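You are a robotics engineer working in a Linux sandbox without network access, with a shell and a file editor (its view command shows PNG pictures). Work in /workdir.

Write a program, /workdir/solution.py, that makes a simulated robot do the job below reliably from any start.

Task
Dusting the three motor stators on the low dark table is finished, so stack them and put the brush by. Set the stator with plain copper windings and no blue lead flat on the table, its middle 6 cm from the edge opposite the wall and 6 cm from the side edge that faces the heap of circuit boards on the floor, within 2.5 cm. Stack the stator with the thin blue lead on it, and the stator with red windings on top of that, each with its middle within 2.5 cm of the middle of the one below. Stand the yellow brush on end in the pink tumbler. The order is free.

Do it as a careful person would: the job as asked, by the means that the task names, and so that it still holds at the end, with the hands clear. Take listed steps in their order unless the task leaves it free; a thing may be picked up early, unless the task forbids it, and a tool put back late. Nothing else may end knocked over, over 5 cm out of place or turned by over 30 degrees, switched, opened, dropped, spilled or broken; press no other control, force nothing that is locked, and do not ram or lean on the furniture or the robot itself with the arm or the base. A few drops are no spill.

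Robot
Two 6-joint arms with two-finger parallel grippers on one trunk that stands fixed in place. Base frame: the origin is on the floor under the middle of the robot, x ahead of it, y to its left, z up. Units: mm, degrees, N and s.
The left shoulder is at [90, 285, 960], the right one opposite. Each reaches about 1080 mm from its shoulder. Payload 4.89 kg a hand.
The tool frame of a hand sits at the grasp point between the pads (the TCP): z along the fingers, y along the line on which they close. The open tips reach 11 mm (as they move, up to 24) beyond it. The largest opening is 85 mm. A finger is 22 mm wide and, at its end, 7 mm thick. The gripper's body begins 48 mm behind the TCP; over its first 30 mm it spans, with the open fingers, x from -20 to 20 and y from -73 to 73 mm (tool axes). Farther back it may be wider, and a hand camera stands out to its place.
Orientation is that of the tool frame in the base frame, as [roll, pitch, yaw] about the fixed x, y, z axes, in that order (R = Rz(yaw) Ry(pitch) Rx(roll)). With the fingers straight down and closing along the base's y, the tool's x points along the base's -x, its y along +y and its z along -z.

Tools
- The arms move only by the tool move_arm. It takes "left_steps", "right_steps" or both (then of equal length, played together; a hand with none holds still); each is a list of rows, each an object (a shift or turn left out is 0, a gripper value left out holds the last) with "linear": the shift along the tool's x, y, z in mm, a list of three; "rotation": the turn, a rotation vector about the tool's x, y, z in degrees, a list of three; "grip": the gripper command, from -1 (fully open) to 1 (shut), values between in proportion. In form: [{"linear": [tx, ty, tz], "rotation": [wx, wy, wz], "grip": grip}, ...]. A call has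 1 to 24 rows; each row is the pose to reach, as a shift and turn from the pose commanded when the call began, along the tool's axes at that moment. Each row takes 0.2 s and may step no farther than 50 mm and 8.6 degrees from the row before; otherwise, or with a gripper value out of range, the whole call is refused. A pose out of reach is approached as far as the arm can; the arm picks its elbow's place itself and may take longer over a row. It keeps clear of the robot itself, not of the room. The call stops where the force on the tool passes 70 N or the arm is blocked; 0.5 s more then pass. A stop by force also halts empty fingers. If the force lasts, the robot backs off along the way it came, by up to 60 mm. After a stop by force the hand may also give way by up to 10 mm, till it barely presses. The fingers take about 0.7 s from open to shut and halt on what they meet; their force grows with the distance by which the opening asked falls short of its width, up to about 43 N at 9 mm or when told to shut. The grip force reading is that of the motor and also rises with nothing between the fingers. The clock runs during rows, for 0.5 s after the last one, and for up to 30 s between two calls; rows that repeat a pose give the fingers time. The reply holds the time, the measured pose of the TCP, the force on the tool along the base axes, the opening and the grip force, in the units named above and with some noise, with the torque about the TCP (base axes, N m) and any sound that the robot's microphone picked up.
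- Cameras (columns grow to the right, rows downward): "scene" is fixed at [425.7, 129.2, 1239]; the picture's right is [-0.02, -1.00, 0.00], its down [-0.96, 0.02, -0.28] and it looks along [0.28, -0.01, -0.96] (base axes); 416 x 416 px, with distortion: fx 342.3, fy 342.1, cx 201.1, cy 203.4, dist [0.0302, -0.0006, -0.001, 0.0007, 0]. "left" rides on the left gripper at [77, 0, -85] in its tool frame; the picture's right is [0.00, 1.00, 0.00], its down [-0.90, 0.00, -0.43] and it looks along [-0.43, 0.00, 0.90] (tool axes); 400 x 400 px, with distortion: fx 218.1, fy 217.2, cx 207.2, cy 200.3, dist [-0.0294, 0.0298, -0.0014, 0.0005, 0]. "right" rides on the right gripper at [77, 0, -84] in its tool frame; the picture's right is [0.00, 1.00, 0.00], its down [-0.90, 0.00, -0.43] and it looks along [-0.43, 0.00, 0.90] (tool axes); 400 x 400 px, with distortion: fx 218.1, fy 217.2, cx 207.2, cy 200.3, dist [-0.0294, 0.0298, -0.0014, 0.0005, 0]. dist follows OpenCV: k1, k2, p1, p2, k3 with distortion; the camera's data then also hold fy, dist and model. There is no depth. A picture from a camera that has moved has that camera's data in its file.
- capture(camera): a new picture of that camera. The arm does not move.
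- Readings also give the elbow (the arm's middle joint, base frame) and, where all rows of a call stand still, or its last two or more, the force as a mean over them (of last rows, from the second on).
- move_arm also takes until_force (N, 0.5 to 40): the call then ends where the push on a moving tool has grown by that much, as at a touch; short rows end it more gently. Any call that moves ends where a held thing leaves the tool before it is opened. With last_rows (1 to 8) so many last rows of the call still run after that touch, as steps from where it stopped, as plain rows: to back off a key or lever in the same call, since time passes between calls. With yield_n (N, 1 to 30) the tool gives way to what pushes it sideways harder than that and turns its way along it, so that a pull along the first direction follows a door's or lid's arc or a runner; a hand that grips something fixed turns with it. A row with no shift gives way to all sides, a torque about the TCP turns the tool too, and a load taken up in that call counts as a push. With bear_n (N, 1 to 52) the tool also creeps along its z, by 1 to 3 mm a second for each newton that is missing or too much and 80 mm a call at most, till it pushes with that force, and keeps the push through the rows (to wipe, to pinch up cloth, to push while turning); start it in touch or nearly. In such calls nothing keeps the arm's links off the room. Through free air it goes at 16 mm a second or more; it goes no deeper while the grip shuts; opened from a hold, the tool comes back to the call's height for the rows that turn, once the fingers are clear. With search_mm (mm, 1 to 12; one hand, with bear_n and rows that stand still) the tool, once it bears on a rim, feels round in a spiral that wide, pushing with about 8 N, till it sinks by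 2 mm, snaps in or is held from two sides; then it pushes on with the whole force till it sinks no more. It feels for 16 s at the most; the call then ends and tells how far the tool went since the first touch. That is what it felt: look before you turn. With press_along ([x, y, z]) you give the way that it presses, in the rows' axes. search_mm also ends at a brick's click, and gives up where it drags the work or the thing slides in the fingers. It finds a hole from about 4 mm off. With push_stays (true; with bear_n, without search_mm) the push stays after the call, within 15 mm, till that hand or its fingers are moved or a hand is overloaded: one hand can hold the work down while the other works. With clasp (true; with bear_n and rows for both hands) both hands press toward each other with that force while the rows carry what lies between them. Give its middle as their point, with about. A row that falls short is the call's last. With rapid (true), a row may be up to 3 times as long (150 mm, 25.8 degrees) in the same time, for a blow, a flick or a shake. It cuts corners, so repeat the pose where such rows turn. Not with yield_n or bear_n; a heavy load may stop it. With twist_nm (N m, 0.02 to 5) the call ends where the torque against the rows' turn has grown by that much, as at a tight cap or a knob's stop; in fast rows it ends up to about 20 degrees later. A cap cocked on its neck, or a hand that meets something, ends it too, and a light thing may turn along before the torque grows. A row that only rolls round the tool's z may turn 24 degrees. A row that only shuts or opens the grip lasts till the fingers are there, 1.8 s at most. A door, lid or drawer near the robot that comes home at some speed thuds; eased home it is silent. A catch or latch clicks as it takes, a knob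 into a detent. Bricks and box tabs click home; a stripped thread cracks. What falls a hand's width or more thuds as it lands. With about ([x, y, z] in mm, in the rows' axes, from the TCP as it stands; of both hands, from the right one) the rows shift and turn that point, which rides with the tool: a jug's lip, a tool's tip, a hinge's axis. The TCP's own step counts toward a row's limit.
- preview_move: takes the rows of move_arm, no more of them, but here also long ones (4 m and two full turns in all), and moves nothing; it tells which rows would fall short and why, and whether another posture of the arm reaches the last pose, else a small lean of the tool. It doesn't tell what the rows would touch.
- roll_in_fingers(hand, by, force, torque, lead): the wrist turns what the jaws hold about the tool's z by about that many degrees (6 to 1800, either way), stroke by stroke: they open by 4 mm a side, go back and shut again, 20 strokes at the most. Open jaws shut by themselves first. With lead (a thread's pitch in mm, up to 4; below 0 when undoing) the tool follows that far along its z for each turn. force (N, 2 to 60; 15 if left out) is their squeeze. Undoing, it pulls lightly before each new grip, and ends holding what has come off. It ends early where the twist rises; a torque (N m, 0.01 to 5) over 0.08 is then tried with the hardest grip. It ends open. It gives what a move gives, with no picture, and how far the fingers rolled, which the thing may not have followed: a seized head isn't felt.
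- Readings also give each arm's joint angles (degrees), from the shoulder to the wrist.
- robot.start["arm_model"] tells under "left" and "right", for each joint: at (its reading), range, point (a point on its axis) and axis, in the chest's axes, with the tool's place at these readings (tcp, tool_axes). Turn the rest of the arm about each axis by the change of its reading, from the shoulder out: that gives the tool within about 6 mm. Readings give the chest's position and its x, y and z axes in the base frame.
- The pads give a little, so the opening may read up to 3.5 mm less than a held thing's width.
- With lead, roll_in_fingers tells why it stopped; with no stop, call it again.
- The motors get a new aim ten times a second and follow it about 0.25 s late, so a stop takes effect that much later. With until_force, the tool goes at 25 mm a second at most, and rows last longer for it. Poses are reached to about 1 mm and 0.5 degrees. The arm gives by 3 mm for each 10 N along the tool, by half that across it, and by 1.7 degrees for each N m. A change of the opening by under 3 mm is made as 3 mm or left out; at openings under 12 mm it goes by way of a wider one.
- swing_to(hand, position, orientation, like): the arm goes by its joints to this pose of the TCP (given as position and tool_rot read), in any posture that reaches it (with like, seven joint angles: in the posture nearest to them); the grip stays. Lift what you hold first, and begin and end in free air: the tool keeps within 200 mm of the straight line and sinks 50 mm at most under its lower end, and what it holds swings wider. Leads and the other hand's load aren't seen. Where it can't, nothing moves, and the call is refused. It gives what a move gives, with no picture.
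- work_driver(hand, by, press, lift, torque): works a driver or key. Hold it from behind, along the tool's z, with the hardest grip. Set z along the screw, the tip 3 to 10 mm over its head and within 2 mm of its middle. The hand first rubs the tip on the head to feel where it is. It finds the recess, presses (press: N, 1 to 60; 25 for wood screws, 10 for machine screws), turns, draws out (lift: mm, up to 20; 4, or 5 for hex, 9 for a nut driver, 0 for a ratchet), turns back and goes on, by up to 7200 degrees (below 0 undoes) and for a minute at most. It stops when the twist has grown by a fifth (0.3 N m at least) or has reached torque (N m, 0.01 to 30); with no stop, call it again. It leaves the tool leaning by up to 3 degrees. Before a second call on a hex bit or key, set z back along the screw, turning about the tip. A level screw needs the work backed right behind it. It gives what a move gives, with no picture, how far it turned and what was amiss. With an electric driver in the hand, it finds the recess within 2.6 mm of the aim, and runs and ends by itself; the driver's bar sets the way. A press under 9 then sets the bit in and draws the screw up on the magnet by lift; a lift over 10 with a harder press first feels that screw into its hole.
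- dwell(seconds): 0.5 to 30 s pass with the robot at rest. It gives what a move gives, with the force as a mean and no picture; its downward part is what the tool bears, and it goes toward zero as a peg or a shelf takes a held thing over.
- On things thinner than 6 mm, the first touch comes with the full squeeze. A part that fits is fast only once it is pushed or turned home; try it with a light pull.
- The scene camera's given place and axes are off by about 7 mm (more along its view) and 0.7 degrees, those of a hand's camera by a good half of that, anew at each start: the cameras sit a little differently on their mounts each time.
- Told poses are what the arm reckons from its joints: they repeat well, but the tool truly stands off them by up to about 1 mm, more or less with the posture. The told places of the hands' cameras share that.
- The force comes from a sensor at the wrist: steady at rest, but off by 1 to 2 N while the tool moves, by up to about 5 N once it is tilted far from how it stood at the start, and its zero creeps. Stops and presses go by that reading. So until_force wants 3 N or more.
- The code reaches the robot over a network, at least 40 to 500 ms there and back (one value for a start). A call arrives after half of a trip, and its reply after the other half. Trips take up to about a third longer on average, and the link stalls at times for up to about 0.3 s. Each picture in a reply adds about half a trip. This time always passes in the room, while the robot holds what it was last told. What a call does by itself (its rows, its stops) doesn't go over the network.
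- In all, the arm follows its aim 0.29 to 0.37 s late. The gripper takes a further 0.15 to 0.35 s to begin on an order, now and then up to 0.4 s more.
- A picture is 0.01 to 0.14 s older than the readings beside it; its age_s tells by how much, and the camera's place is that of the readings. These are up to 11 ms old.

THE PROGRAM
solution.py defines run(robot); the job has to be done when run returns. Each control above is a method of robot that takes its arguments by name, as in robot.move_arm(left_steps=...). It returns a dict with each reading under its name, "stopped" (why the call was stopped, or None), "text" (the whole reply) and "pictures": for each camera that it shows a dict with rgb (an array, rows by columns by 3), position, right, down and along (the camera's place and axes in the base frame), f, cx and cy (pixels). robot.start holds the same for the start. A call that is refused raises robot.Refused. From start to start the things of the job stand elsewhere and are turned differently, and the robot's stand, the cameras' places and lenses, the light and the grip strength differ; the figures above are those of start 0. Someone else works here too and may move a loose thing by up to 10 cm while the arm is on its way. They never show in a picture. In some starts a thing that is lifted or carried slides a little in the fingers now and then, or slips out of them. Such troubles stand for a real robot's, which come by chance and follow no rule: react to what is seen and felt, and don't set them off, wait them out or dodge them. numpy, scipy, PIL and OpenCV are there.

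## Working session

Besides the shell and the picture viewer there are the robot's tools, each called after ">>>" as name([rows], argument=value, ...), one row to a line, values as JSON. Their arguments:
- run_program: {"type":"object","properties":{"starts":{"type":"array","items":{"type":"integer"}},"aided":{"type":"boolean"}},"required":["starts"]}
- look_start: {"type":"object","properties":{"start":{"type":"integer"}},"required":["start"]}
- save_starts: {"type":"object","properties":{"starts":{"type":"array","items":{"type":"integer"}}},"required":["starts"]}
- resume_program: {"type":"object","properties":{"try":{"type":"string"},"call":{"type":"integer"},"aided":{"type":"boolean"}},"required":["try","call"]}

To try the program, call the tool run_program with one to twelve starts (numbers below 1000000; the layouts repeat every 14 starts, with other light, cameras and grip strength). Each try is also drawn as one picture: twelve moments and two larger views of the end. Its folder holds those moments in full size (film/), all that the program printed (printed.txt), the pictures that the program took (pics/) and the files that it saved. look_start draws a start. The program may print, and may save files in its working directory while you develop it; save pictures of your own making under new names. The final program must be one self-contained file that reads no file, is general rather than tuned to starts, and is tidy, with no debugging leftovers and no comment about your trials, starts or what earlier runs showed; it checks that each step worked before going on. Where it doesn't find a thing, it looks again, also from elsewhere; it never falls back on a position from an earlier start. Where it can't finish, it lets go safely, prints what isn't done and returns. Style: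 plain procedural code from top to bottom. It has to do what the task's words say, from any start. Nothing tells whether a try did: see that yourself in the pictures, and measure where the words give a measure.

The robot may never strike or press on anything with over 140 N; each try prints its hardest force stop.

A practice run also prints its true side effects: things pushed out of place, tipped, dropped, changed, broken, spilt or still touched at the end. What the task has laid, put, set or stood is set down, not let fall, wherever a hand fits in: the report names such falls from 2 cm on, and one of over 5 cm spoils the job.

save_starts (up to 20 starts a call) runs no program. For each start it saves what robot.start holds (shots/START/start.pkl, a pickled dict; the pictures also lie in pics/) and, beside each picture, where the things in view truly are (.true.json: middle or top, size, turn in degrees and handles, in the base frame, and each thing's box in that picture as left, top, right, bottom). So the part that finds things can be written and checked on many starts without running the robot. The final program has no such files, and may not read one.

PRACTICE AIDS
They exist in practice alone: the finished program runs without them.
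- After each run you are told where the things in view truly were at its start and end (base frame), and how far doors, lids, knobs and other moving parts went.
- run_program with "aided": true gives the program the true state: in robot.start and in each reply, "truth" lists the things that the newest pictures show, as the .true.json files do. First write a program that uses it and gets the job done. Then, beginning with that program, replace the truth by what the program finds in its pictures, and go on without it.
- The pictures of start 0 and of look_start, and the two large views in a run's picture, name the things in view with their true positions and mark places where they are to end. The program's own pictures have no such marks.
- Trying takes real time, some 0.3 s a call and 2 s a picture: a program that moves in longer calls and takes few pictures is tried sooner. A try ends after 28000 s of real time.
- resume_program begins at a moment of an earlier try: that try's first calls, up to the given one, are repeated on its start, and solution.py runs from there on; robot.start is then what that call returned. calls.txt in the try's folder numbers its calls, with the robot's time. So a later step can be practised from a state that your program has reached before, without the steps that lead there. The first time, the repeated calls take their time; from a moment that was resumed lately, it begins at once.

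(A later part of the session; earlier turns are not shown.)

```bash
cd /workdir && ls && cat final.sh build.sh && wc -l src/*.py && cat src/a_base.py src/b_arm.py
```

```text
aided.py
btrack.py
build.sh
c_held.py
chip.py
chip2.py
data.py
dev.py
ed.py
final.sh
final_v23.py
held.pkl
heldset.py
heldtest.py
heldtest2.py
lib_view.py
mc.py
mc2.py
mc3.py
mont.py
mounts.pkl
nn.sh
pics
replay.py
rerun.py
runs
scenes.pkl
scenes.py
shots
show.py
slips.py
solution.py
src
src_v16
src_v20
src_v23
start0
summ.py
t_b.py
t_cal.py
t_col.py
t_h.py
t_h2.py
t_h3.py
t_h4.py
t_lvl.py
t_ring.py
t_s.py
t_sim.py
t_table.py
t_v.py
t_yaw.py
tplan.py
tr.py
trace.txt
v
vclut.py
cat /workdir/src/[a-x]_*.py | grep -v '^ *note(' > /workdir/solution.py
cat /workdir/src/[a-x]_*.py /workdir/src/z_hook.py > /workdir/solution.py
  148 src/a_base.py
  153 src/b_arm.py
  190 src/c_pic.py
   24 src/collect.py
  218 src/d_find.py
  101 src/e_look.py
  213 src/f_plan.py
  256 src/g_do.py
   85 src/z_hook.py
 1388 total
"""Stack the three stators near the table's corner and stand the brush in the tumbler.

The program surveys the table with a hand camera, makes the one move that is due, and surveys again,
until the pictures show the job done. Lengths are in mm, angles in degrees, places in the base frame.
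A pose is a pair (position, rotation matrix) of a hand's tool frame.
"""
import itertools

import cv2
import numpy as np
from scipy.optimize import least_squares, minimize
from scipy.spatial.transform import Rotation

UP = np.array([0.0, 0.0, 1.0])
SIDE = {"left": 1, "right": -1}
CAMERA_ON_TOOL = np.array([77.0, 0.0, -85.0])
FULL_GAP = 85.0
BLOCKED = 1000.0  # a plan that costs this much is never tried
MOST_MOVES = 20

TABLE_SIDE = 400.0
TABLE_HEIGHT = 300.0
FROM_EDGES = 60.0
TRAVEL_HEIGHT = TABLE_HEIGHT + 220

TUMBLER_HEIGHT = 98.0
TUMBLER_RADIUS = 33.0

BRUSH_LENGTH = 160.0
BRUSH_GRIP = 32.0  # from the tail
BRUSH_WIDTH = 13.0  # at the grip, between its thin and its broad side
BRUSH_GAP = 40.0  # the opening with which the fingers come and go
BRUSH_OUTLINES = {  # distances from the tail, and half widths there
    "flat": ((0, 16, 40, 70, 90, 128, 140, 160), (2, 7, 8.5, 6.5, 12.5, 13, 15, 14)),
    "on edge": ((0, 16, 160), (2, 4.5, 5.5)),
}

# The stators from the bottom of the stack up.
#   width: over the flats of the core        radius, redness: of the upper ring of windings
#   bolts: from the axis to the bolt holes   top, ring, core: heights of its top, that ring and the core's face
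#   seat: the height at which the next stator rests on it
STATORS = {
    "copper": dict(width=62, bolts=36.5, radius=30.4, redness=0.05, top=52, ring=44, core=37, seat=48),
    "blue": dict(width=56, bolts=33.0, radius=27.0, redness=0.03, top=48, ring=37, core=34, seat=45),
    "red": dict(width=56, bolts=33.0, radius=28.0, redness=0.21, top=38, ring=34, core=28, seat=36),
}
STATOR_GRIP = 32.0  # over the underside
STATOR_CORNER = 41.0  # from the axis


# ---------------------------------------------------------------- geometry

def rot(axes, degrees):
    return Rotation.from_euler(axes, degrees, degrees=True).as_matrix()


def turn_by(vector):
    return Rotation.from_rotvec(vector).as_matrix()


def unit(v):
    return v / max(np.linalg.norm(v), 1e-9)


def ramp(x, low, high):
    """0 at low, 1 at high, and level beyond both."""
    return np.clip((x - low) / (high - low), 0, 1)


def heading(degrees):
    """The level unit vector, or vectors, at this bearing."""
    a = np.radians(degrees)
    return np.stack([np.cos(a), np.sin(a), 0 * a], -1)


def bearing(v):
    return np.degrees(np.arctan2(v[1], v[0]))


def apart(a, b):
    """The level distance of a point, or of each of an array of points, from b."""
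    a = np.asarray(a)
    return np.hypot(a[..., 0] - b[0], a[..., 1] - b[1])


def at_height(p, z):
    return np.array([p[0], p[1], z])


def swing(a, b):
    """The shortest turn from direction a to direction b, as a rotation vector in radians."""
    axis = np.cross(a, b)
    return unit(axis) * np.arctan2(np.linalg.norm(axis), a @ b)


def plane_grid(centre, yaw, half, cell):
    """A level square of points that reaches half its side each way from the centre."""
    steps = np.arange(-half, half + cell / 2, cell)
    return centre + steps[:, None, None] * heading(yaw) + steps[None, :, None] * heading(yaw + 90)


def circles(centre, radii, count=48):
    """Points on level circles, one row for each radius."""
    return centre + np.array(radii, float)[:, None, None] * heading(np.arange(count) * 360 / count)


def downward(yaw, lean=0.0, roll=0.0):
    """Fingers down and leaning toward yaw, closing across it; at roll 0 the camera is behind them."""
    return rot("z", yaw) @ rot("y", -lean) @ np.diag([-1.0, 1.0, -1.0]) @ rot("z", roll)


def gripper_parts(gap):
    """The gripper as convex parts (arrays of corners) in the tool frame: its body, the pads and the knuckles."""
    half = gap / 2
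    tip = np.sqrt(57.5 ** 2 - (half - 5.7) ** 2) - 33
    pad = (half, tip), (half + 8, tip), (half, tip - 38), (half + 15, tip - 38)
    knuckle = (half - 6, tip - 38), (half + 30, tip - 46), (68, -85), (6, -75)
    parts = [[(x, y, z) for x, z in ((-20, -48), (20, -48), (-38, -75), (38, -75)) for y in (-42, 42)]]
    for side in (-1, 1):
        parts.append([(x, side * y, z) for x in (-11, 11) for y, z in pad])
        parts.append([(x, side * y, z) for x in (-20, 20) for y, z in knuckle])
    return [np.array(part, float) for part in parts]


def hand_points(gap):
    """Points all over the gripper, its camera and the wrist, in the tool frame."""
    camera = (35, 97), (-22, 22), (-115, -70)
    flange = (-45, 45), (-45, 45), (-160, -80)
    wrist = (-60, 60), (-60, 60), (-300, -160)
    boxes = [np.array(list(itertools.product(*spans)), float) for spans in (camera, flange, wrist)]
    return np.array([a + (b - a) * share for part in gripper_parts(gap) + boxes
                     for a, b in itertools.combinations(part, 2) for share in np.linspace(0, 1, 5)])


def clearance(job, pose, points, things):
    """The least room between points on the tool and the wall or upright cylinders (x, y, radius, top)."""
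    points, table = pose[0] + points @ pose[1].T, job["table"]
    room = TABLE_SIDE / 2 + 15 - ((points - table["centre"]) @ heading(table["yaw"])).max()
    for x, y, radius, top in things:
        room = min(room, np.maximum(apart(points, (x, y)) - radius, points[:, 2] - top).min())
    return room


def from_edges(job, points):
    """How far inside the table's outline points lie."""
    local = (points - job["table"]["centre"]) @ rot("z", job["table"]["yaw"])
    return TABLE_SIDE / 2 - np.abs(local[..., :2]).max(-1)


# ---------------------------------------------------------------- the arms

def pose_of(job, hand):
    reading = job["reading"]
    return np.array(reading[hand + "_position"], float), rot("xyz", reading[hand + "_tool_rot"])


def height_of(job, hand):
    return job["reading"][hand + "_position"][2]


def gap_of(job, hand):
    return job["reading"][hand + "_finger_gap"]


def shoulder(hand):
    """Where the arm's first two axes meet."""
    return np.array([60.0, 420.0 * SIDE[hand], 960.0])


def facing(hand, target):
    """The tool's yaw over a target at which the arm's last joint is in the middle of its range."""
    return bearing(target - shoulder(hand)) + 10 * SIDE[hand]


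def posture(hand, pose):
    """The arm's stretch, its shoulder's angle and its last joint's angle at a pose."""
    p, R = pose
    wrist = p - 242 * R[:, 2] - shoulder(hand)
    azimuth = bearing(wrist) + SIDE[hand] * np.degrees(np.arcsin(134 / max(np.hypot(*wrist[:2]), 134)))
    link = unit(np.cross(R[:, 2], heading(azimuth + 90)))
    out, down = (wrist - 100 * link) @ heading(azimuth), 100 * link[2] - wrist[2]
    stretch = np.hypot(out, down)
    bend = np.arccos(min(1.0, (425 ** 2 + stretch ** 2 - 392 ** 2) / (2 * 425 * stretch)))
    roll = np.arctan2(np.cross(R[:, 0], link) @ R[:, 2], -R[:, 0] @ link)
    return stretch, 90 + np.degrees(np.arctan2(down, out) - bend), np.degrees(roll)


def slack(hand, pose):
    """How far inside the arm's reach a pose lies; below 0 it is outside."""
    stretch, lift, roll = posture(hand, pose)
    return min(815 - stretch, 4 * (112 - lift), 3 * (172 - abs(roll)))


def route(hand, start, goals, step, turn):
    """Poses through the goals in even steps, rolling the way that the last joint allows."""
    poses = []
    for goal in goals:
        (p0, R0), (p1, R1) = start, goal
        tip = swing(R0[:, 2], R1[:, 2])
        roll = bearing(((turn_by(tip) @ R0).T @ R1)[:, 0])
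        roll += 360 * round((posture(hand, goal)[2] - posture(hand, start)[2] - roll) / 360)
        n = int(max(np.linalg.norm(p1 - p0) / step, np.hypot(roll, np.degrees(np.linalg.norm(tip))) / turn)) + 1
        for share in np.arange(1, n + 1) / n:
            poses.append((p0 + (p1 - p0) * share, turn_by(tip * share) @ R0 @ rot("z", roll * share)))
        start = goal
    return poses


def as_rows(start, poses):
    """Poses as rows of move_arm."""
    rows, last = [], np.zeros(3)
    for p, R in poses:
        turn = np.degrees(Rotation.from_matrix(start[1].T @ R).as_rotvec())
        last = turn - 360 * unit(turn) if np.linalg.norm(turn - last) > 180 else turn
        rows.append({"linear": (start[1].T @ (p - start[0])).tolist(), "rotation": last.tolist()})
    return rows


def move(job, hand, goal, step=45.0, gap=None, **options):
    """Go straight to a pose. Returns why the arm stopped on the way, or None once it is there."""
    for _ in range(12):
        start = pose_of(job, hand)
        poses = route(hand, start, [goal], step, 8.0) + [goal]
        rows = as_rows(start, poses[:22])
        if gap is not None:
            rows = [dict(row, grip=1 - 2 * gap / FULL_GAP) for row in rows]
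        job["reading"] = job["robot"].move_arm(**{hand + "_steps": rows}, **options)
        if job["reading"]["stopped"]:
            return job["reading"]["stopped"]
        (p, R), wanted = pose_of(job, hand), poses[len(rows) - 1]
        if np.linalg.norm(p - wanted[0]) > 10 or np.trace(R.T @ wanted[1]) < 2.99:
            break
        if len(poses) <= 23:
            return None
    return "the pose is out of reach"


def set_gap(job, hand, gap):
    job["reading"] = job["robot"].move_arm(**{hand + "_steps": [{"grip": 1 - 2 * gap / FULL_GAP}] * 2})


def travel(job, hand, goal, gap=None):
    """Take an empty hand to a pose by way of the free air over the table. Returns what move returns."""
    ways = [(at_height(p, TRAVEL_HEIGHT), R) for p, R in (pose_of(job, hand), goal) if p[2] < TRAVEL_HEIGHT - 10]
    for way in ways + [goal]:
        stopped = move(job, hand, way, gap=gap if height_of(job, hand) > TRAVEL_HEIGHT - 15 else None)
        if stopped:
            return stopped
    return None


def park(job, hand):
    home = np.array([540.0, 450.0 * SIDE[hand], 680.0])
    if np.linalg.norm(pose_of(job, hand)[0] - home) > 20:
        travel(job, hand, (home, downward(0)), FULL_GAP)


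def take_turn(job, hand):
    """Clear the table of the other arm."""
    park(job, "left" if hand == "right" else "right")


def in_reach(job, hand, goals):
    """Whether the arm can go through the goals from where it is, with the other arm out of the way."""
    take_turn(job, hand)
    start = pose_of(job, hand)
    rows = as_rows(start, route(hand, start, goals, 1000, 60))
    try:
        return "every row is in reach" in job["robot"].preview_move(**{hand + "_steps": rows})["text"]
    except job["robot"].Refused:
        return False


def lower(job, hand, expected, lowest, force):
    """Lower the hand gently till it, or what it holds, comes to rest. A touch over the expected height is retried."""
    for _ in range(3):
        p, R = pose_of(job, hand)
        stopped = move(job, hand, (at_height(p, lowest), R), step=1.7, until_force=force)
        touched = stopped and "left the tool" not in stopped and "reach" not in stopped
        if not touched or not expected + 6 <= height_of(job, hand) <= p[2] - 4:
            return


def holds(job, hand, width):
    return width - 6 < gap_of(job, hand) < width + 6


def carry(job, hand, width, poses, raised_by=0.0):
    """Go through the poses with a thing in the fingers. False if the arm is stopped or the thing is lost."""
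    for p, R in poses:
        if move(job, hand, (p + raised_by * UP, R), step=25) or not holds(job, hand, width):
            return False
    return True


def let_go(job, hand, gap):
    """Open the fingers and lift them clear."""
    set_gap(job, hand, gap)
    p, R = pose_of(job, hand)
    move(job, hand, (p + np.clip(TRAVEL_HEIGHT - p[2], 0, 70) * UP, R), step=20)
```

```bash
cd /workdir && cat src/f_plan.py
```

```text
# ---------------------------------------------------------------- planning

def obstacles(scene, but=()):
    """The tall things as upright cylinders (x, y, radius, top), without the stators at the places given."""
    things = []
    for kind, stator in scene["stators"].items():
        if all(apart(stator["centre"], place) > 30 for place in but):
            things.append((*stator["centre"][:2], STATOR_CORNER, stator["foot"] + STATORS[kind]["top"]))
    if scene["rim"] is not None:
        things.append((*scene["rim"][:2], TUMBLER_RADIUS, scene["rim"][2]))
    if scene["standing brush"] is not None:
        things.append((*scene["standing brush"][:2], 20, TABLE_HEIGHT + BRUSH_LENGTH))
    return things


def highest(things):
    return max([top for *_, top in things], default=TABLE_HEIGHT)


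def nearest(things, place):
    """The level distance from a place to the nearest of the things."""
    return min([apart(place, thing) - thing[2] for thing in things], default=TABLE_SIDE)


def cheapest_first(plans):
    return sorted(plans, key=lambda plan: plan["cost"])


def stretch_cost(hand, pose):
    return 400 * ramp(slack(hand, pose), 20, -20) ** 2


def strain(job, hand, pose, points, things):
    """A pose's cost: 0 with room and reach to spare, 100 where either runs out, BLOCKED with a thing in the way."""
    room = clearance(job, pose, points, things)
    return 200 * ramp(room, 14, -14) + stretch_cost(hand, pose) + (BLOCKED if room < -8 else 0)


def times_failed(job, pose):
    return sum(np.linalg.norm(p - pose[0]) < 8 and abs(R[:, 1] @ pose[1][:, 1]) > 0.9 for p, R in job["failed grasps"])


def under_fingers(points, pose, inner, gap):
    """How many of the points lie where the fingers come down, from inner outward on both sides."""
    local = np.abs((points - pose[0]) @ rot("z", bearing(pose[1][:, 1])))
    return np.sum((local[:, 1] < 15) & (local[:, 0] > inner) & (local[:, 0] < gap / 2 + 14))


def stator_grasps(job, scene, stator):
    """Ways to take a stator by two flats of its core, with their costs."""
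    width, foot = STATORS[stator["kind"]]["width"], at_height(stator["centre"], stator["foot"])
    things, grasps = obstacles(scene, [foot]), []
    clutter = scene["clutter"] if stator["foot"] < TABLE_HEIGHT + 20 else np.zeros((0, 3))
    for spare in (22, 14):
        gap = width + spare
        points = hand_points(gap)
        for quarter, lean, offset in itertools.product(range(4), (0, -12, -24), (0, -9, 9)):
            yaw = stator["yaw"] + 90 * quarter
            pose = foot + STATOR_GRIP * UP + offset * heading(yaw), downward(yaw, lean)
            cost = (0.5 * abs(lean) + 2 * abs(offset) + 2 * (22 - spare) + 50 * times_failed(job, pose)
                    + 130 * ramp(under_fingers(stator["lead"], pose, width / 2, gap), 0, 4)
                    + 1.5 * under_fingers(clutter, pose, width / 2 + 6, gap))
            for hand in SIDE:
                grasps.append({"hand": hand, "pose": pose, "gap": gap, "points": points,
                               "cost": cost + strain(job, hand, pose, points, things) + 5 * (hand == "right")})
    return cheapest_first(grasps)


def stator_placings(job, grasp, foot, target, things):
    """Ways to set a gripped stator down at the target. On a stack it stops aside first, to show the one below."""
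    (p, R), hand, plans = grasp["pose"], grasp["hand"], []
    for turn in range(-180, 180, 15):
        down, aside = (target + rot("z", turn) @ (p - foot), rot("z", turn) @ R), np.zeros(3)
        cost = grasp["cost"] + 0.08 * abs(turn) + strain(job, hand, down, grasp["points"], things)
        if target[2] > TABLE_HEIGHT + 20:
            aside = 86 * heading(bearing(down[1][:, 1]) - 90)
            cost += (60 * ramp(from_edges(job, target + aside), 120, 0)
                     + 20 * ramp(nearest(things, target + aside), 60, 30)
                     + stretch_cost(hand, (down[0] + aside, down[1])))
        plans.append(dict(grasp, cost=cost, down=down, aside=aside))
    return plans


def plan_transfer(job, scene, stator, target):
    """The best grasp, and the lowest clear way, for setting a stator's underside down at the target; or None."""
    foot = at_height(stator["centre"], stator["foot"])
    things, plans = obstacles(scene, [foot, target]), []
    for grasp in stator_grasps(job, scene, stator)[:40]:
        plans += stator_placings(job, grasp, foot, target, things)
    for plan in cheapest_first(plans)[:30]:
        hand, (p, R), (q, Q) = plan["hand"], plan["pose"], plan["down"]
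        load = np.vstack([plan["points"], (circles(foot, [STATOR_CORNER], 16)[0] - p) @ R])
        for height in max(foot[2] + 18, TABLE_HEIGHT + 45) + np.arange(0, 150, 10):
            lifted, beside = (p + (height - foot[2]) * UP, R), (q + plan["aside"] + (height - target[2]) * UP, Q)
            if all(clearance(job, pose, load, things) > 6 for pose in route(hand, lifted, [beside], 15, 15)):
                break
        ways = [(p + 150 * UP, R), (p, R), lifted, beside, (q - 6 * UP, Q)]
        if plan["cost"] < BLOCKED and in_reach(job, hand, ways):
            note("plan", plan["hand"], plan["cost"], p, Rotation.from_matrix(R).as_euler("xyz", degrees=True), plan["gap"], beside[0], height, bearing(Q[:, 1]) - 90)
            return dict(plan, lifted=lifted, beside=beside)
    return None


def free_spot(job, scene, stator):
    """A bare place near a stator where it is out of the way."""
    clutter, centre = scene["clutter"], stator["centre"]
    clutter = clutter[(apart(clutter, centre) > 48) & (from_edges(job, clutter) > 15)]
    vacated = [centre] if stator["foot"] < TABLE_HEIGHT + 20 else []
    things = obstacles(scene, vacated) + [(*job["goal"][:2], STATOR_CORNER + 10, TABLE_HEIGHT)]
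    spots, costs = plane_grid(job["table"]["centre"], job["table"]["yaw"], TABLE_SIDE / 2 - 50, 10).reshape(-1, 3), []
    for spot in spots:
        room = nearest(things, spot)
        costs.append(3 * np.sum(apart(clutter, spot) < 50) + 4 * max(75 - room, 0) + 20 * max(55 - room, 0)
                     + max(70 - from_edges(job, spot), 0) + 0.1 * apart(spot, centre))
    return spots[np.argmin(costs)]


def brush_pose(held, tip, azimuth, tilt):
    """The pose that holds the brush with its bristles' end at tip, tilted from upright toward the azimuth."""
    tail, along = held_line(held)
    R = downward(azimuth, held[2] - tilt)
    return tip - R @ (tail + BRUSH_LENGTH * along), R


def plan_insertion(job, scene, hand, held, rim):
    """The best way to stand the held brush in the tumbler: two poses to look from, one over it and one down in it."""
    points, things = hand_points(BRUSH_GAP), obstacles(dict(scene, rim=None))
    top, plans = highest(obstacles(scene)) + 25, []
    for turn, tilt in itertools.product(range(-45, 46, 15), (8, 14, 2, -6, -14)):
        azimuth = facing(hand, rim) + turn
        floor = at_height(rim, TABLE_HEIGHT + 4) - 0.8 * tilt * heading(azimuth)
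        looks = [at_height(rim, top) - 120 * heading(azimuth + side) for side in (33, -33)]
        poses = [brush_pose(held, tip, azimuth, tilt) for tip in looks + [at_height(floor, top), floor]]
        cost = (max(strain(job, hand, pose, points, things) for pose in poses)
                + 0.2 * abs(turn) + abs(tilt - 8) - 0.1 * min(slack(hand, poses[3]), 60))
        plans.append({"cost": cost, "looks": poses[:2], "over": poses[2], "down": poses[3],
                      "azimuth": azimuth, "tilt": tilt})
    return cheapest_first(plans)[0]


def brush_grasps(job, scene):
    """Ways to take the brush by its handle, as deep in the fingers as the table allows, with their costs."""
    x, things, grasps = scene["lying brush"]["x"].copy(), obstacles(scene), []
    if x[2] < TABLE_HEIGHT + 13 and abs(x[4]) < 5 and scene["lying brush"]["lies"] == "flat":
        x[2], x[4] = TABLE_HEIGHT + 5, 0
    tail, along = brush_line(x)
    points, shut = hand_points(BRUSH_GAP), np.vstack(gripper_parts(BRUSH_WIDTH + 3))
    for lean in range(30, 70, 5):
        R = downward(x[3], lean + x[4], 180)
        for depth in range(7, 34):
            pose = tail + BRUSH_GRIP * along - depth * R[:, 2], R
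            corners = pose[0] + shut @ R.T
            if not np.any((corners[:, 2] < TABLE_HEIGHT + 1) & (from_edges(job, corners) > -6)):
                break
        held = np.array([BRUSH_GRIP, depth, 90.0 - lean])
        for hand in SIDE:
            plan = plan_insertion(job, scene, hand, held, scene["rim"])
            cost = (strain(job, hand, pose, points, things) + 0.7 * abs(lean - 38) + 3 * depth
                    + 5 * (hand == "right") + 30 * times_failed(job, pose))
            grasps.append(dict(plan, hand=hand, pose=pose, held=held, brush=x, cost=plan["cost"] + cost))
    return cheapest_first(grasps)


def ways_inward(job, scene, x):
    """Ways for a lying brush's tip, aside and then ahead, that bring the handle in over bare table; the best first."""
    (tail, along), axes, ways = brush_line(x), rot("z", x[3]), []
    u, v, _ = ((scene["clutter"][from_edges(job, scene["clutter"]) > 15] - tail) @ axes).T
    other_things = (u > 0) & ((u > BRUSH_LENGTH + 6) | (abs(v) > 21))
    for aside, ahead in itertools.product(range(-60, 61, 15), range(0, 91, 15)):
        shifts = np.array([(0, 0, 22), (0, aside, 22), (ahead, aside, 22)]) @ axes.T
        swept = (((u < BRUSH_LENGTH) & (abs(v - aside / 2) < abs(aside / 2) + 15))
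                 | ((u < BRUSH_LENGTH + ahead + 10) & (abs(v - aside) < 25)))
        overhang = max(10 - from_edges(job, tail + shifts[-1]), 0)
        ways.append({"cost": 20 * np.sum(swept & other_things) + overhang + 0.1 * (abs(aside) + ahead),
                     "places": list(tail + BRUSH_LENGTH * along + shifts)})
    return [way["places"] for way in cheapest_first(ways)]


def raising_course(plan, places, top):
    """Stations (tip, azimuth, tilt) that take the brush through the places as it lies, and stand it up at the last.

    It is raised about its tip, so where that is just over the table it cannot swing down in the fingers.
    """
    azimuth, tilt, spot = plan["brush"][3] + 180, 90 + plan["brush"][4], places[-1]
    roll = posture(plan["hand"], plan["pose"])[2] - posture(plan["hand"], plan["over"])[2]
    turn = roll + (plan["azimuth"] - azimuth - roll + 180) % 360 - 180
    rise = (0, 70), (0.05, 50), (0.25, 35), (0.5, 25), (0.75, 15), (1, plan["tilt"])
    return ([(place, azimuth, tilt) for place in places]
            + [(spot, azimuth + share * turn, tilt) for share, tilt in rise]
            + [(at_height(spot, max(top, spot[2])), plan["azimuth"], plan["tilt"])])


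def plan_brush(job, scene):
    """The best grasp on the brush and a course that stands it up, low down or else over everything; or None."""
    things = obstacles(scene)
    top = highest(things) + 25
    for plan in brush_grasps(job, scene):
        hand, (p, R), (tail, along) = plan["hand"], plan["pose"], held_line(plan["held"])
        brush = [tail + length * along + (0, y, 0) for length in range(0, 161, 16) for y in (-15, 15)]
        load, ways = np.vstack([hand_points(BRUSH_WIDTH), brush]), ways_inward(job, scene, plan["brush"])
        lifted = ways[0][0]
        aloft = [lifted, at_height(lifted, max(top, lifted[2])), at_height(job["table"]["centre"], top)]
        for places in ways[:12] + [aloft]:
            course = raising_course(plan, places, top)
            poses = [brush_pose(plan["held"], *station) for station in course]
            if max(strain(job, hand, pose, load, things) for pose in poses[1:]) < 70:
                break
        whole = [(p + 100 * UP, R), (p, R), *poses, plan["over"], plan["down"]]
        if plan["cost"] < 300 and in_reach(job, hand, whole):
            note("brush plan", plan["hand"], plan["cost"], plan["held"], plan["azimuth"], plan["tilt"], places[-1] - places[0])
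            return dict(plan, course=course)
    return None
```

```bash
cd /workdir && cat src/g_do.py
```

```text
# ---------------------------------------------------------------- handling the stators

def grasp_stator(job, stator, plan):
    """Grip a stator that is still where it was seen. Returns its ring's place in the tool frame, or None."""
    hand, (p, R) = plan["hand"], plan["pose"]
    kind, centre, size = stator["kind"], stator["centre"], STATORS[stator["kind"]]
    if travel(job, hand, (p + (size["top"] + 5) * UP, R), plan["gap"]):
        return None
    seen = follow_ring(capture(job, hand), kind, centre, 18)
    note("hover", None if seen is None else seen - centre)
    if seen is None or apart(seen, centre) > 10 or abs((seen - centre) @ R[:, 1]) > 5:
        return None
    if not move(job, hand, (p, R), step=5, until_force=6):
        set_gap(job, hand, size["width"] - 14)
        along_pads = np.outer(range(-14, 15), np.cross(UP, R[:, 1]))
        shift, fit = slide_ring(capture(job, hand), kind, centre, along_pads)
        note("around", shift, fit)
        if holds(job, hand, size["width"]) and fit > 0.3:
            return R.T @ (centre + shift - p)
    job["failed grasps"].append(plan["pose"])
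    let_go(job, hand, plan["gap"])
    return None


def sag_in_fingers(pic, kind, gripped):
    """How far the held stator has slid down since it was gripped."""
    p, R = pic["tool"]
    shift, fit = slide_ring(pic, kind, p + R @ gripped, np.outer(range(31), -UP))
    note("slide", gripped, shift, fit)
    return -shift[2] if fit > 0.3 else 0.0


def carry_stator(job, kind, plan, gripped, target, below):
    """Bring the held stator over the target, or back if the one below has gone.

    Returns the pose that sets it down, or None if it is lost or the arm is stopped.
    """
    hand, width, (p, R) = plan["hand"], STATORS[kind]["width"], plan["down"]
    if not carry(job, hand, width, [plan["lifted"]]):
        return None
    sag = sag_in_fingers(capture(job, hand), kind, gripped)
    ways = [plan["lifted"], plan["beside"]] if sag > 3 else [plan["beside"]]
    if below and plan["beside"][0][2] < p[2] + 22:
        ways.append((at_height(plan["beside"][0], p[2] + 22), R))
    if not carry(job, hand, width, ways, sag):
        return None
    pic = capture(job, hand)
    sag = sag_in_fingers(pic, kind, gripped)
    if below:
        expected = target + (STATORS[below]["ring"] - STATORS[below]["seat"]) * UP
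        seen = follow_ring(pic, below, expected, 24)
        note("below", None if seen is None else seen - expected)
        if seen is None:
            back = carry(job, hand, width, [plan["beside"], plan["lifted"]], sag)
            return (plan["pose"][0] + sag * UP, plan["pose"][1]) if back else None
        p = p + seen - expected
    here = pose_of(job, hand)[0]
    height = max(here[2], p[2] + sag + 18)
    places = [here, p] if height > here[2] + 3 else [p]
    if not carry(job, hand, width, [(at_height(place, height), R) for place in places]):
        return None
    return p + sag * UP, R


def transfer(job, scene, kind, target, below=None):
    """Move a stator so that its underside rests at the target. What came of it is for the next survey to tell."""
    stator = inspect_stator(job, scene["stators"][kind])
    plan = plan_transfer(job, scene, stator, target) if stator else None
    gripped = grasp_stator(job, stator, plan) if plan else None
    if gripped is None:
        return
    hand = plan["hand"]
    down = carry_stator(job, kind, plan, gripped, target, below)
    if down and height_of(job, hand) > down[0][2] + 24:
        move(job, hand, (down[0] + 18 * UP, down[1]), step=5, until_force=5)
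    if holds(job, hand, STATORS[kind]["width"]):
        lower(job, hand, down[0][2] if down else 0, TABLE_HEIGHT + STATOR_GRIP - 8, 5)
    note("down", down and down[0], pose_of(job, hand)[0], job["reading"]["stopped"])
    let_go(job, hand, plan["gap"])


# ---------------------------------------------------------------- handling the brush

def grasp_brush(job, plan, lies):
    """Grip the handle of a brush that is still where it was seen. Returns whether it is in the fingers."""
    hand, (p, R), x = plan["hand"], plan["pose"], plan["brush"]
    if travel(job, hand, (p + 45 * UP, R), BRUSH_GAP):
        return False
    pic = capture(job, hand)
    shift, score = climb(lambda d: brush_score([pic], x + (d[0], d[1], 0, d[2], 0), lies), np.zeros(3), 3.0)
    note("brush hover", shift, score)
    if score < 0.45 or np.abs(shift).max() > 9:
        return False
    stopped = move(job, hand, (p, R), step=4, until_force=4)
    if not stopped or height_of(job, hand) < p[2] + 4:
        set_gap(job, hand, 0)
        if holds(job, hand, BRUSH_WIDTH):
            return True
    job["failed grasps"].append(plan["pose"])
    let_go(job, hand, BRUSH_GAP)
    return False


def lower_brush(job, hand, plan, rim):
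    """Bring the brush over the tumbler and down to its floor. If it doesn't get there, lift it and return False."""
    p, R = plan["down"]
    lowest = rim[2] + 2 - (np.vstack(gripper_parts(BRUSH_WIDTH)) @ R[2]).min()
    if not carry(job, hand, BRUSH_WIDTH, [plan["over"]]):
        return False
    move(job, hand, (at_height(p, max(p[2] + 14, lowest)), R), step=5, until_force=3)
    lower(job, hand, p[2], max(p[2] - 12, lowest), 3)
    note("in", p, pose_of(job, hand)[0], lowest, job["reading"]["stopped"])
    if height_of(job, hand) < p[2] + 45 and goes_into_tumbler(capture(job, hand), rim):
        return True
    move(job, hand, plan["over"], step=20)
    return False


def insert_brush(job, scene, hand, held):
    """Check where the tumbler stands and how the brush sits in the fingers, then stand it on the tumbler's floor.

    Returns whether that worked, and how the brush was last seen to sit.
    """
    rim = scene["rim"]
    for attempt in range(6):
        plan = plan_insertion(job, scene, hand, held, rim)
        if plan["cost"] > 200 or not carry(job, hand, BRUSH_WIDTH, [plan["looks"][attempt % 2]]):
            break
        pic = capture(job, hand)
        fitted = fit_held_brush(pic, held, gap_of(job, hand))
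        held = held if fitted is None else fitted
        seen, score = find_tumbler([pic], rim, 130)
        note("look", seen - rim, score, plan["azimuth"], plan["tilt"], plan["cost"])
        if score > 0.25 and apart(seen, rim) > 10:
            rim = seen
        elif score > 0.25 and fitted is not None:
            plan = plan_insertion(job, scene, hand, held, rim)
            if plan["cost"] < 200 and lower_brush(job, hand, plan, rim):
                return True, held
    return False, held


def lay_brush_back(job, plan, way_back, held):
    """Lay the brush down where it was taken, making up for how far it has slid and turned in the fingers."""
    hand, (tail, along) = plan["hand"], brush_line(plan["brush"])
    stations = way_back + [(tail + BRUSH_LENGTH * along, *plan["course"][0][1:])]
    poses = [brush_pose(held, *station) for station in stations]
    if not in_reach(job, hand, poses):
        poses = [brush_pose(plan["held"], *station) for station in stations]
    if carry(job, hand, BRUSH_WIDTH, poses[:-1]):
        lower(job, hand, poses[-1][0][2], poses[-1][0][2], 3)


def stand_brush(job, scene):
    """Stand the brush in the tumbler, or lay it back. What came of it is for the next survey to tell."""
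    plan = plan_brush(job, scene)
    if not plan or not grasp_brush(job, plan, scene["lying brush"]["lies"]):
        return
    hand, held, way_back, stands = plan["hand"], plan["held"], [], False
    for station in plan["course"]:
        if not carry(job, hand, BRUSH_WIDTH, [brush_pose(held, *station)]):
            break
        way_back.insert(0, station)
    else:
        stands, held = insert_brush(job, scene, hand, held)
    if stands:
        set_gap(job, hand, BRUSH_GAP)
        p, R = pose_of(job, hand)
        move(job, hand, (p - 80 * R[:, 2], R), step=20)
        return
    if holds(job, hand, BRUSH_WIDTH):
        lay_brush_back(job, plan, way_back, held)
    let_go(job, hand, BRUSH_GAP)


# ---------------------------------------------------------------- the job

def stack_height(kinds):
    return TABLE_HEIGHT + sum(STATORS[kind]["seat"] for kind in kinds)


def stack_so_far(job, scene):
    """The stators that stand as they should, from the bottom up. Those under the top one are known by its height."""
    kinds, stators = list(STATORS), scene["stators"]
    for level, kind in enumerate(kinds):
        under = kinds[:level]
        if (kind in stators and not any(other in stators for other in under)
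                and abs(stators[kind]["foot"] - stack_height(under)) < 12
                and apart(stators[kind]["centre"], job["goal"]) < 12 + 3 * level):
            return under + [kind]
    return []


def stack_next(job, scene, stack):
    """Make the next move toward the stack. False if the stator that it takes is not in sight."""
    stators, kind = scene["stators"], list(STATORS)[len(stack)]
    if stack and kind in stators:
        transfer(job, scene, kind, at_height(stators[stack[-1]]["centre"], stack_height(stack)), stack[-1])
        return True
    for other, stator in stators.items():
        on_another = stator["foot"] > TABLE_HEIGHT + 28
        near_goal = not stack and other != kind and apart(stator["centre"], job["goal"]) < 95
        if other not in stack and (on_another or near_goal):
            transfer(job, scene, other, free_spot(job, scene, stator))
            return True
    if kind in stators:
        transfer(job, scene, kind, job["goal"])
    return kind in stators


def do_job(job):
    """Look, make the next move, look again; after a miss, from elsewhere. Keeps job["undone"] up to date."""
    locate_table(job)
    right_pics = set_up_camera(job, "right")
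    pics = set_up_camera(job, "left") if right_pics else None
    job["goal"] = find_goal(job, right_pics + pics) if pics else None
    if job["goal"] is None:
        job["undone"].append("the table, or the heap of circuit boards beside it, was not found")
        return
    misses, brush_tries = 0, 0
    for moves in range(MOST_MOVES + 1):
        scene = read_scene(job, pics)
        stack = stack_so_far(job, scene)
        job["undone"] = [f"the {kind} stator is not in its place in the stack" for kind in STATORS if kind not in stack]
        if scene["standing brush"] is None:
            job["undone"].append("the brush does not stand in the tumbler")
        if not job["undone"] or moves == MOST_MOVES or misses > 3:
            return
        brush_due = scene["standing brush"] is None and brush_tries < 6
        if brush_due and scene["lying brush"] is not None and scene["rim"] is not None:
            stand_brush(job, scene)
            misses, brush_tries = 0, brush_tries + 1
        elif brush_due and not misses and not stack:
            misses += 1
        elif len(stack) < len(STATORS) and stack_next(job, scene, stack):
            misses = 0
        else:
            misses += 1
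        pics = survey(job, "right" if misses % 2 else "left", job["table"]["centre"], (0, 0, 20, -20, 10)[misses])


def run(robot):
    job = {"robot": robot, "reading": robot.start, "mount": {}, "colour": {}, "failed grasps": [],
           "undone": ["the stators are not stacked", "the brush does not stand in the tumbler"]}
    try:
        do_job(job)
    except Exception as error:
        job["undone"].append(f"the job was broken off ({error!r})")
    for hand in SIDE:
        if job["reading"][hand + "_finger_force"] > 15:
            lower(job, hand, 0, TABLE_HEIGHT + 15, 4)
            let_go(job, hand, min(gap_of(job, hand) + 24, FULL_GAP))
        park(job, hand)
    for line in job["undone"]:
        print("Not done:", line)
```

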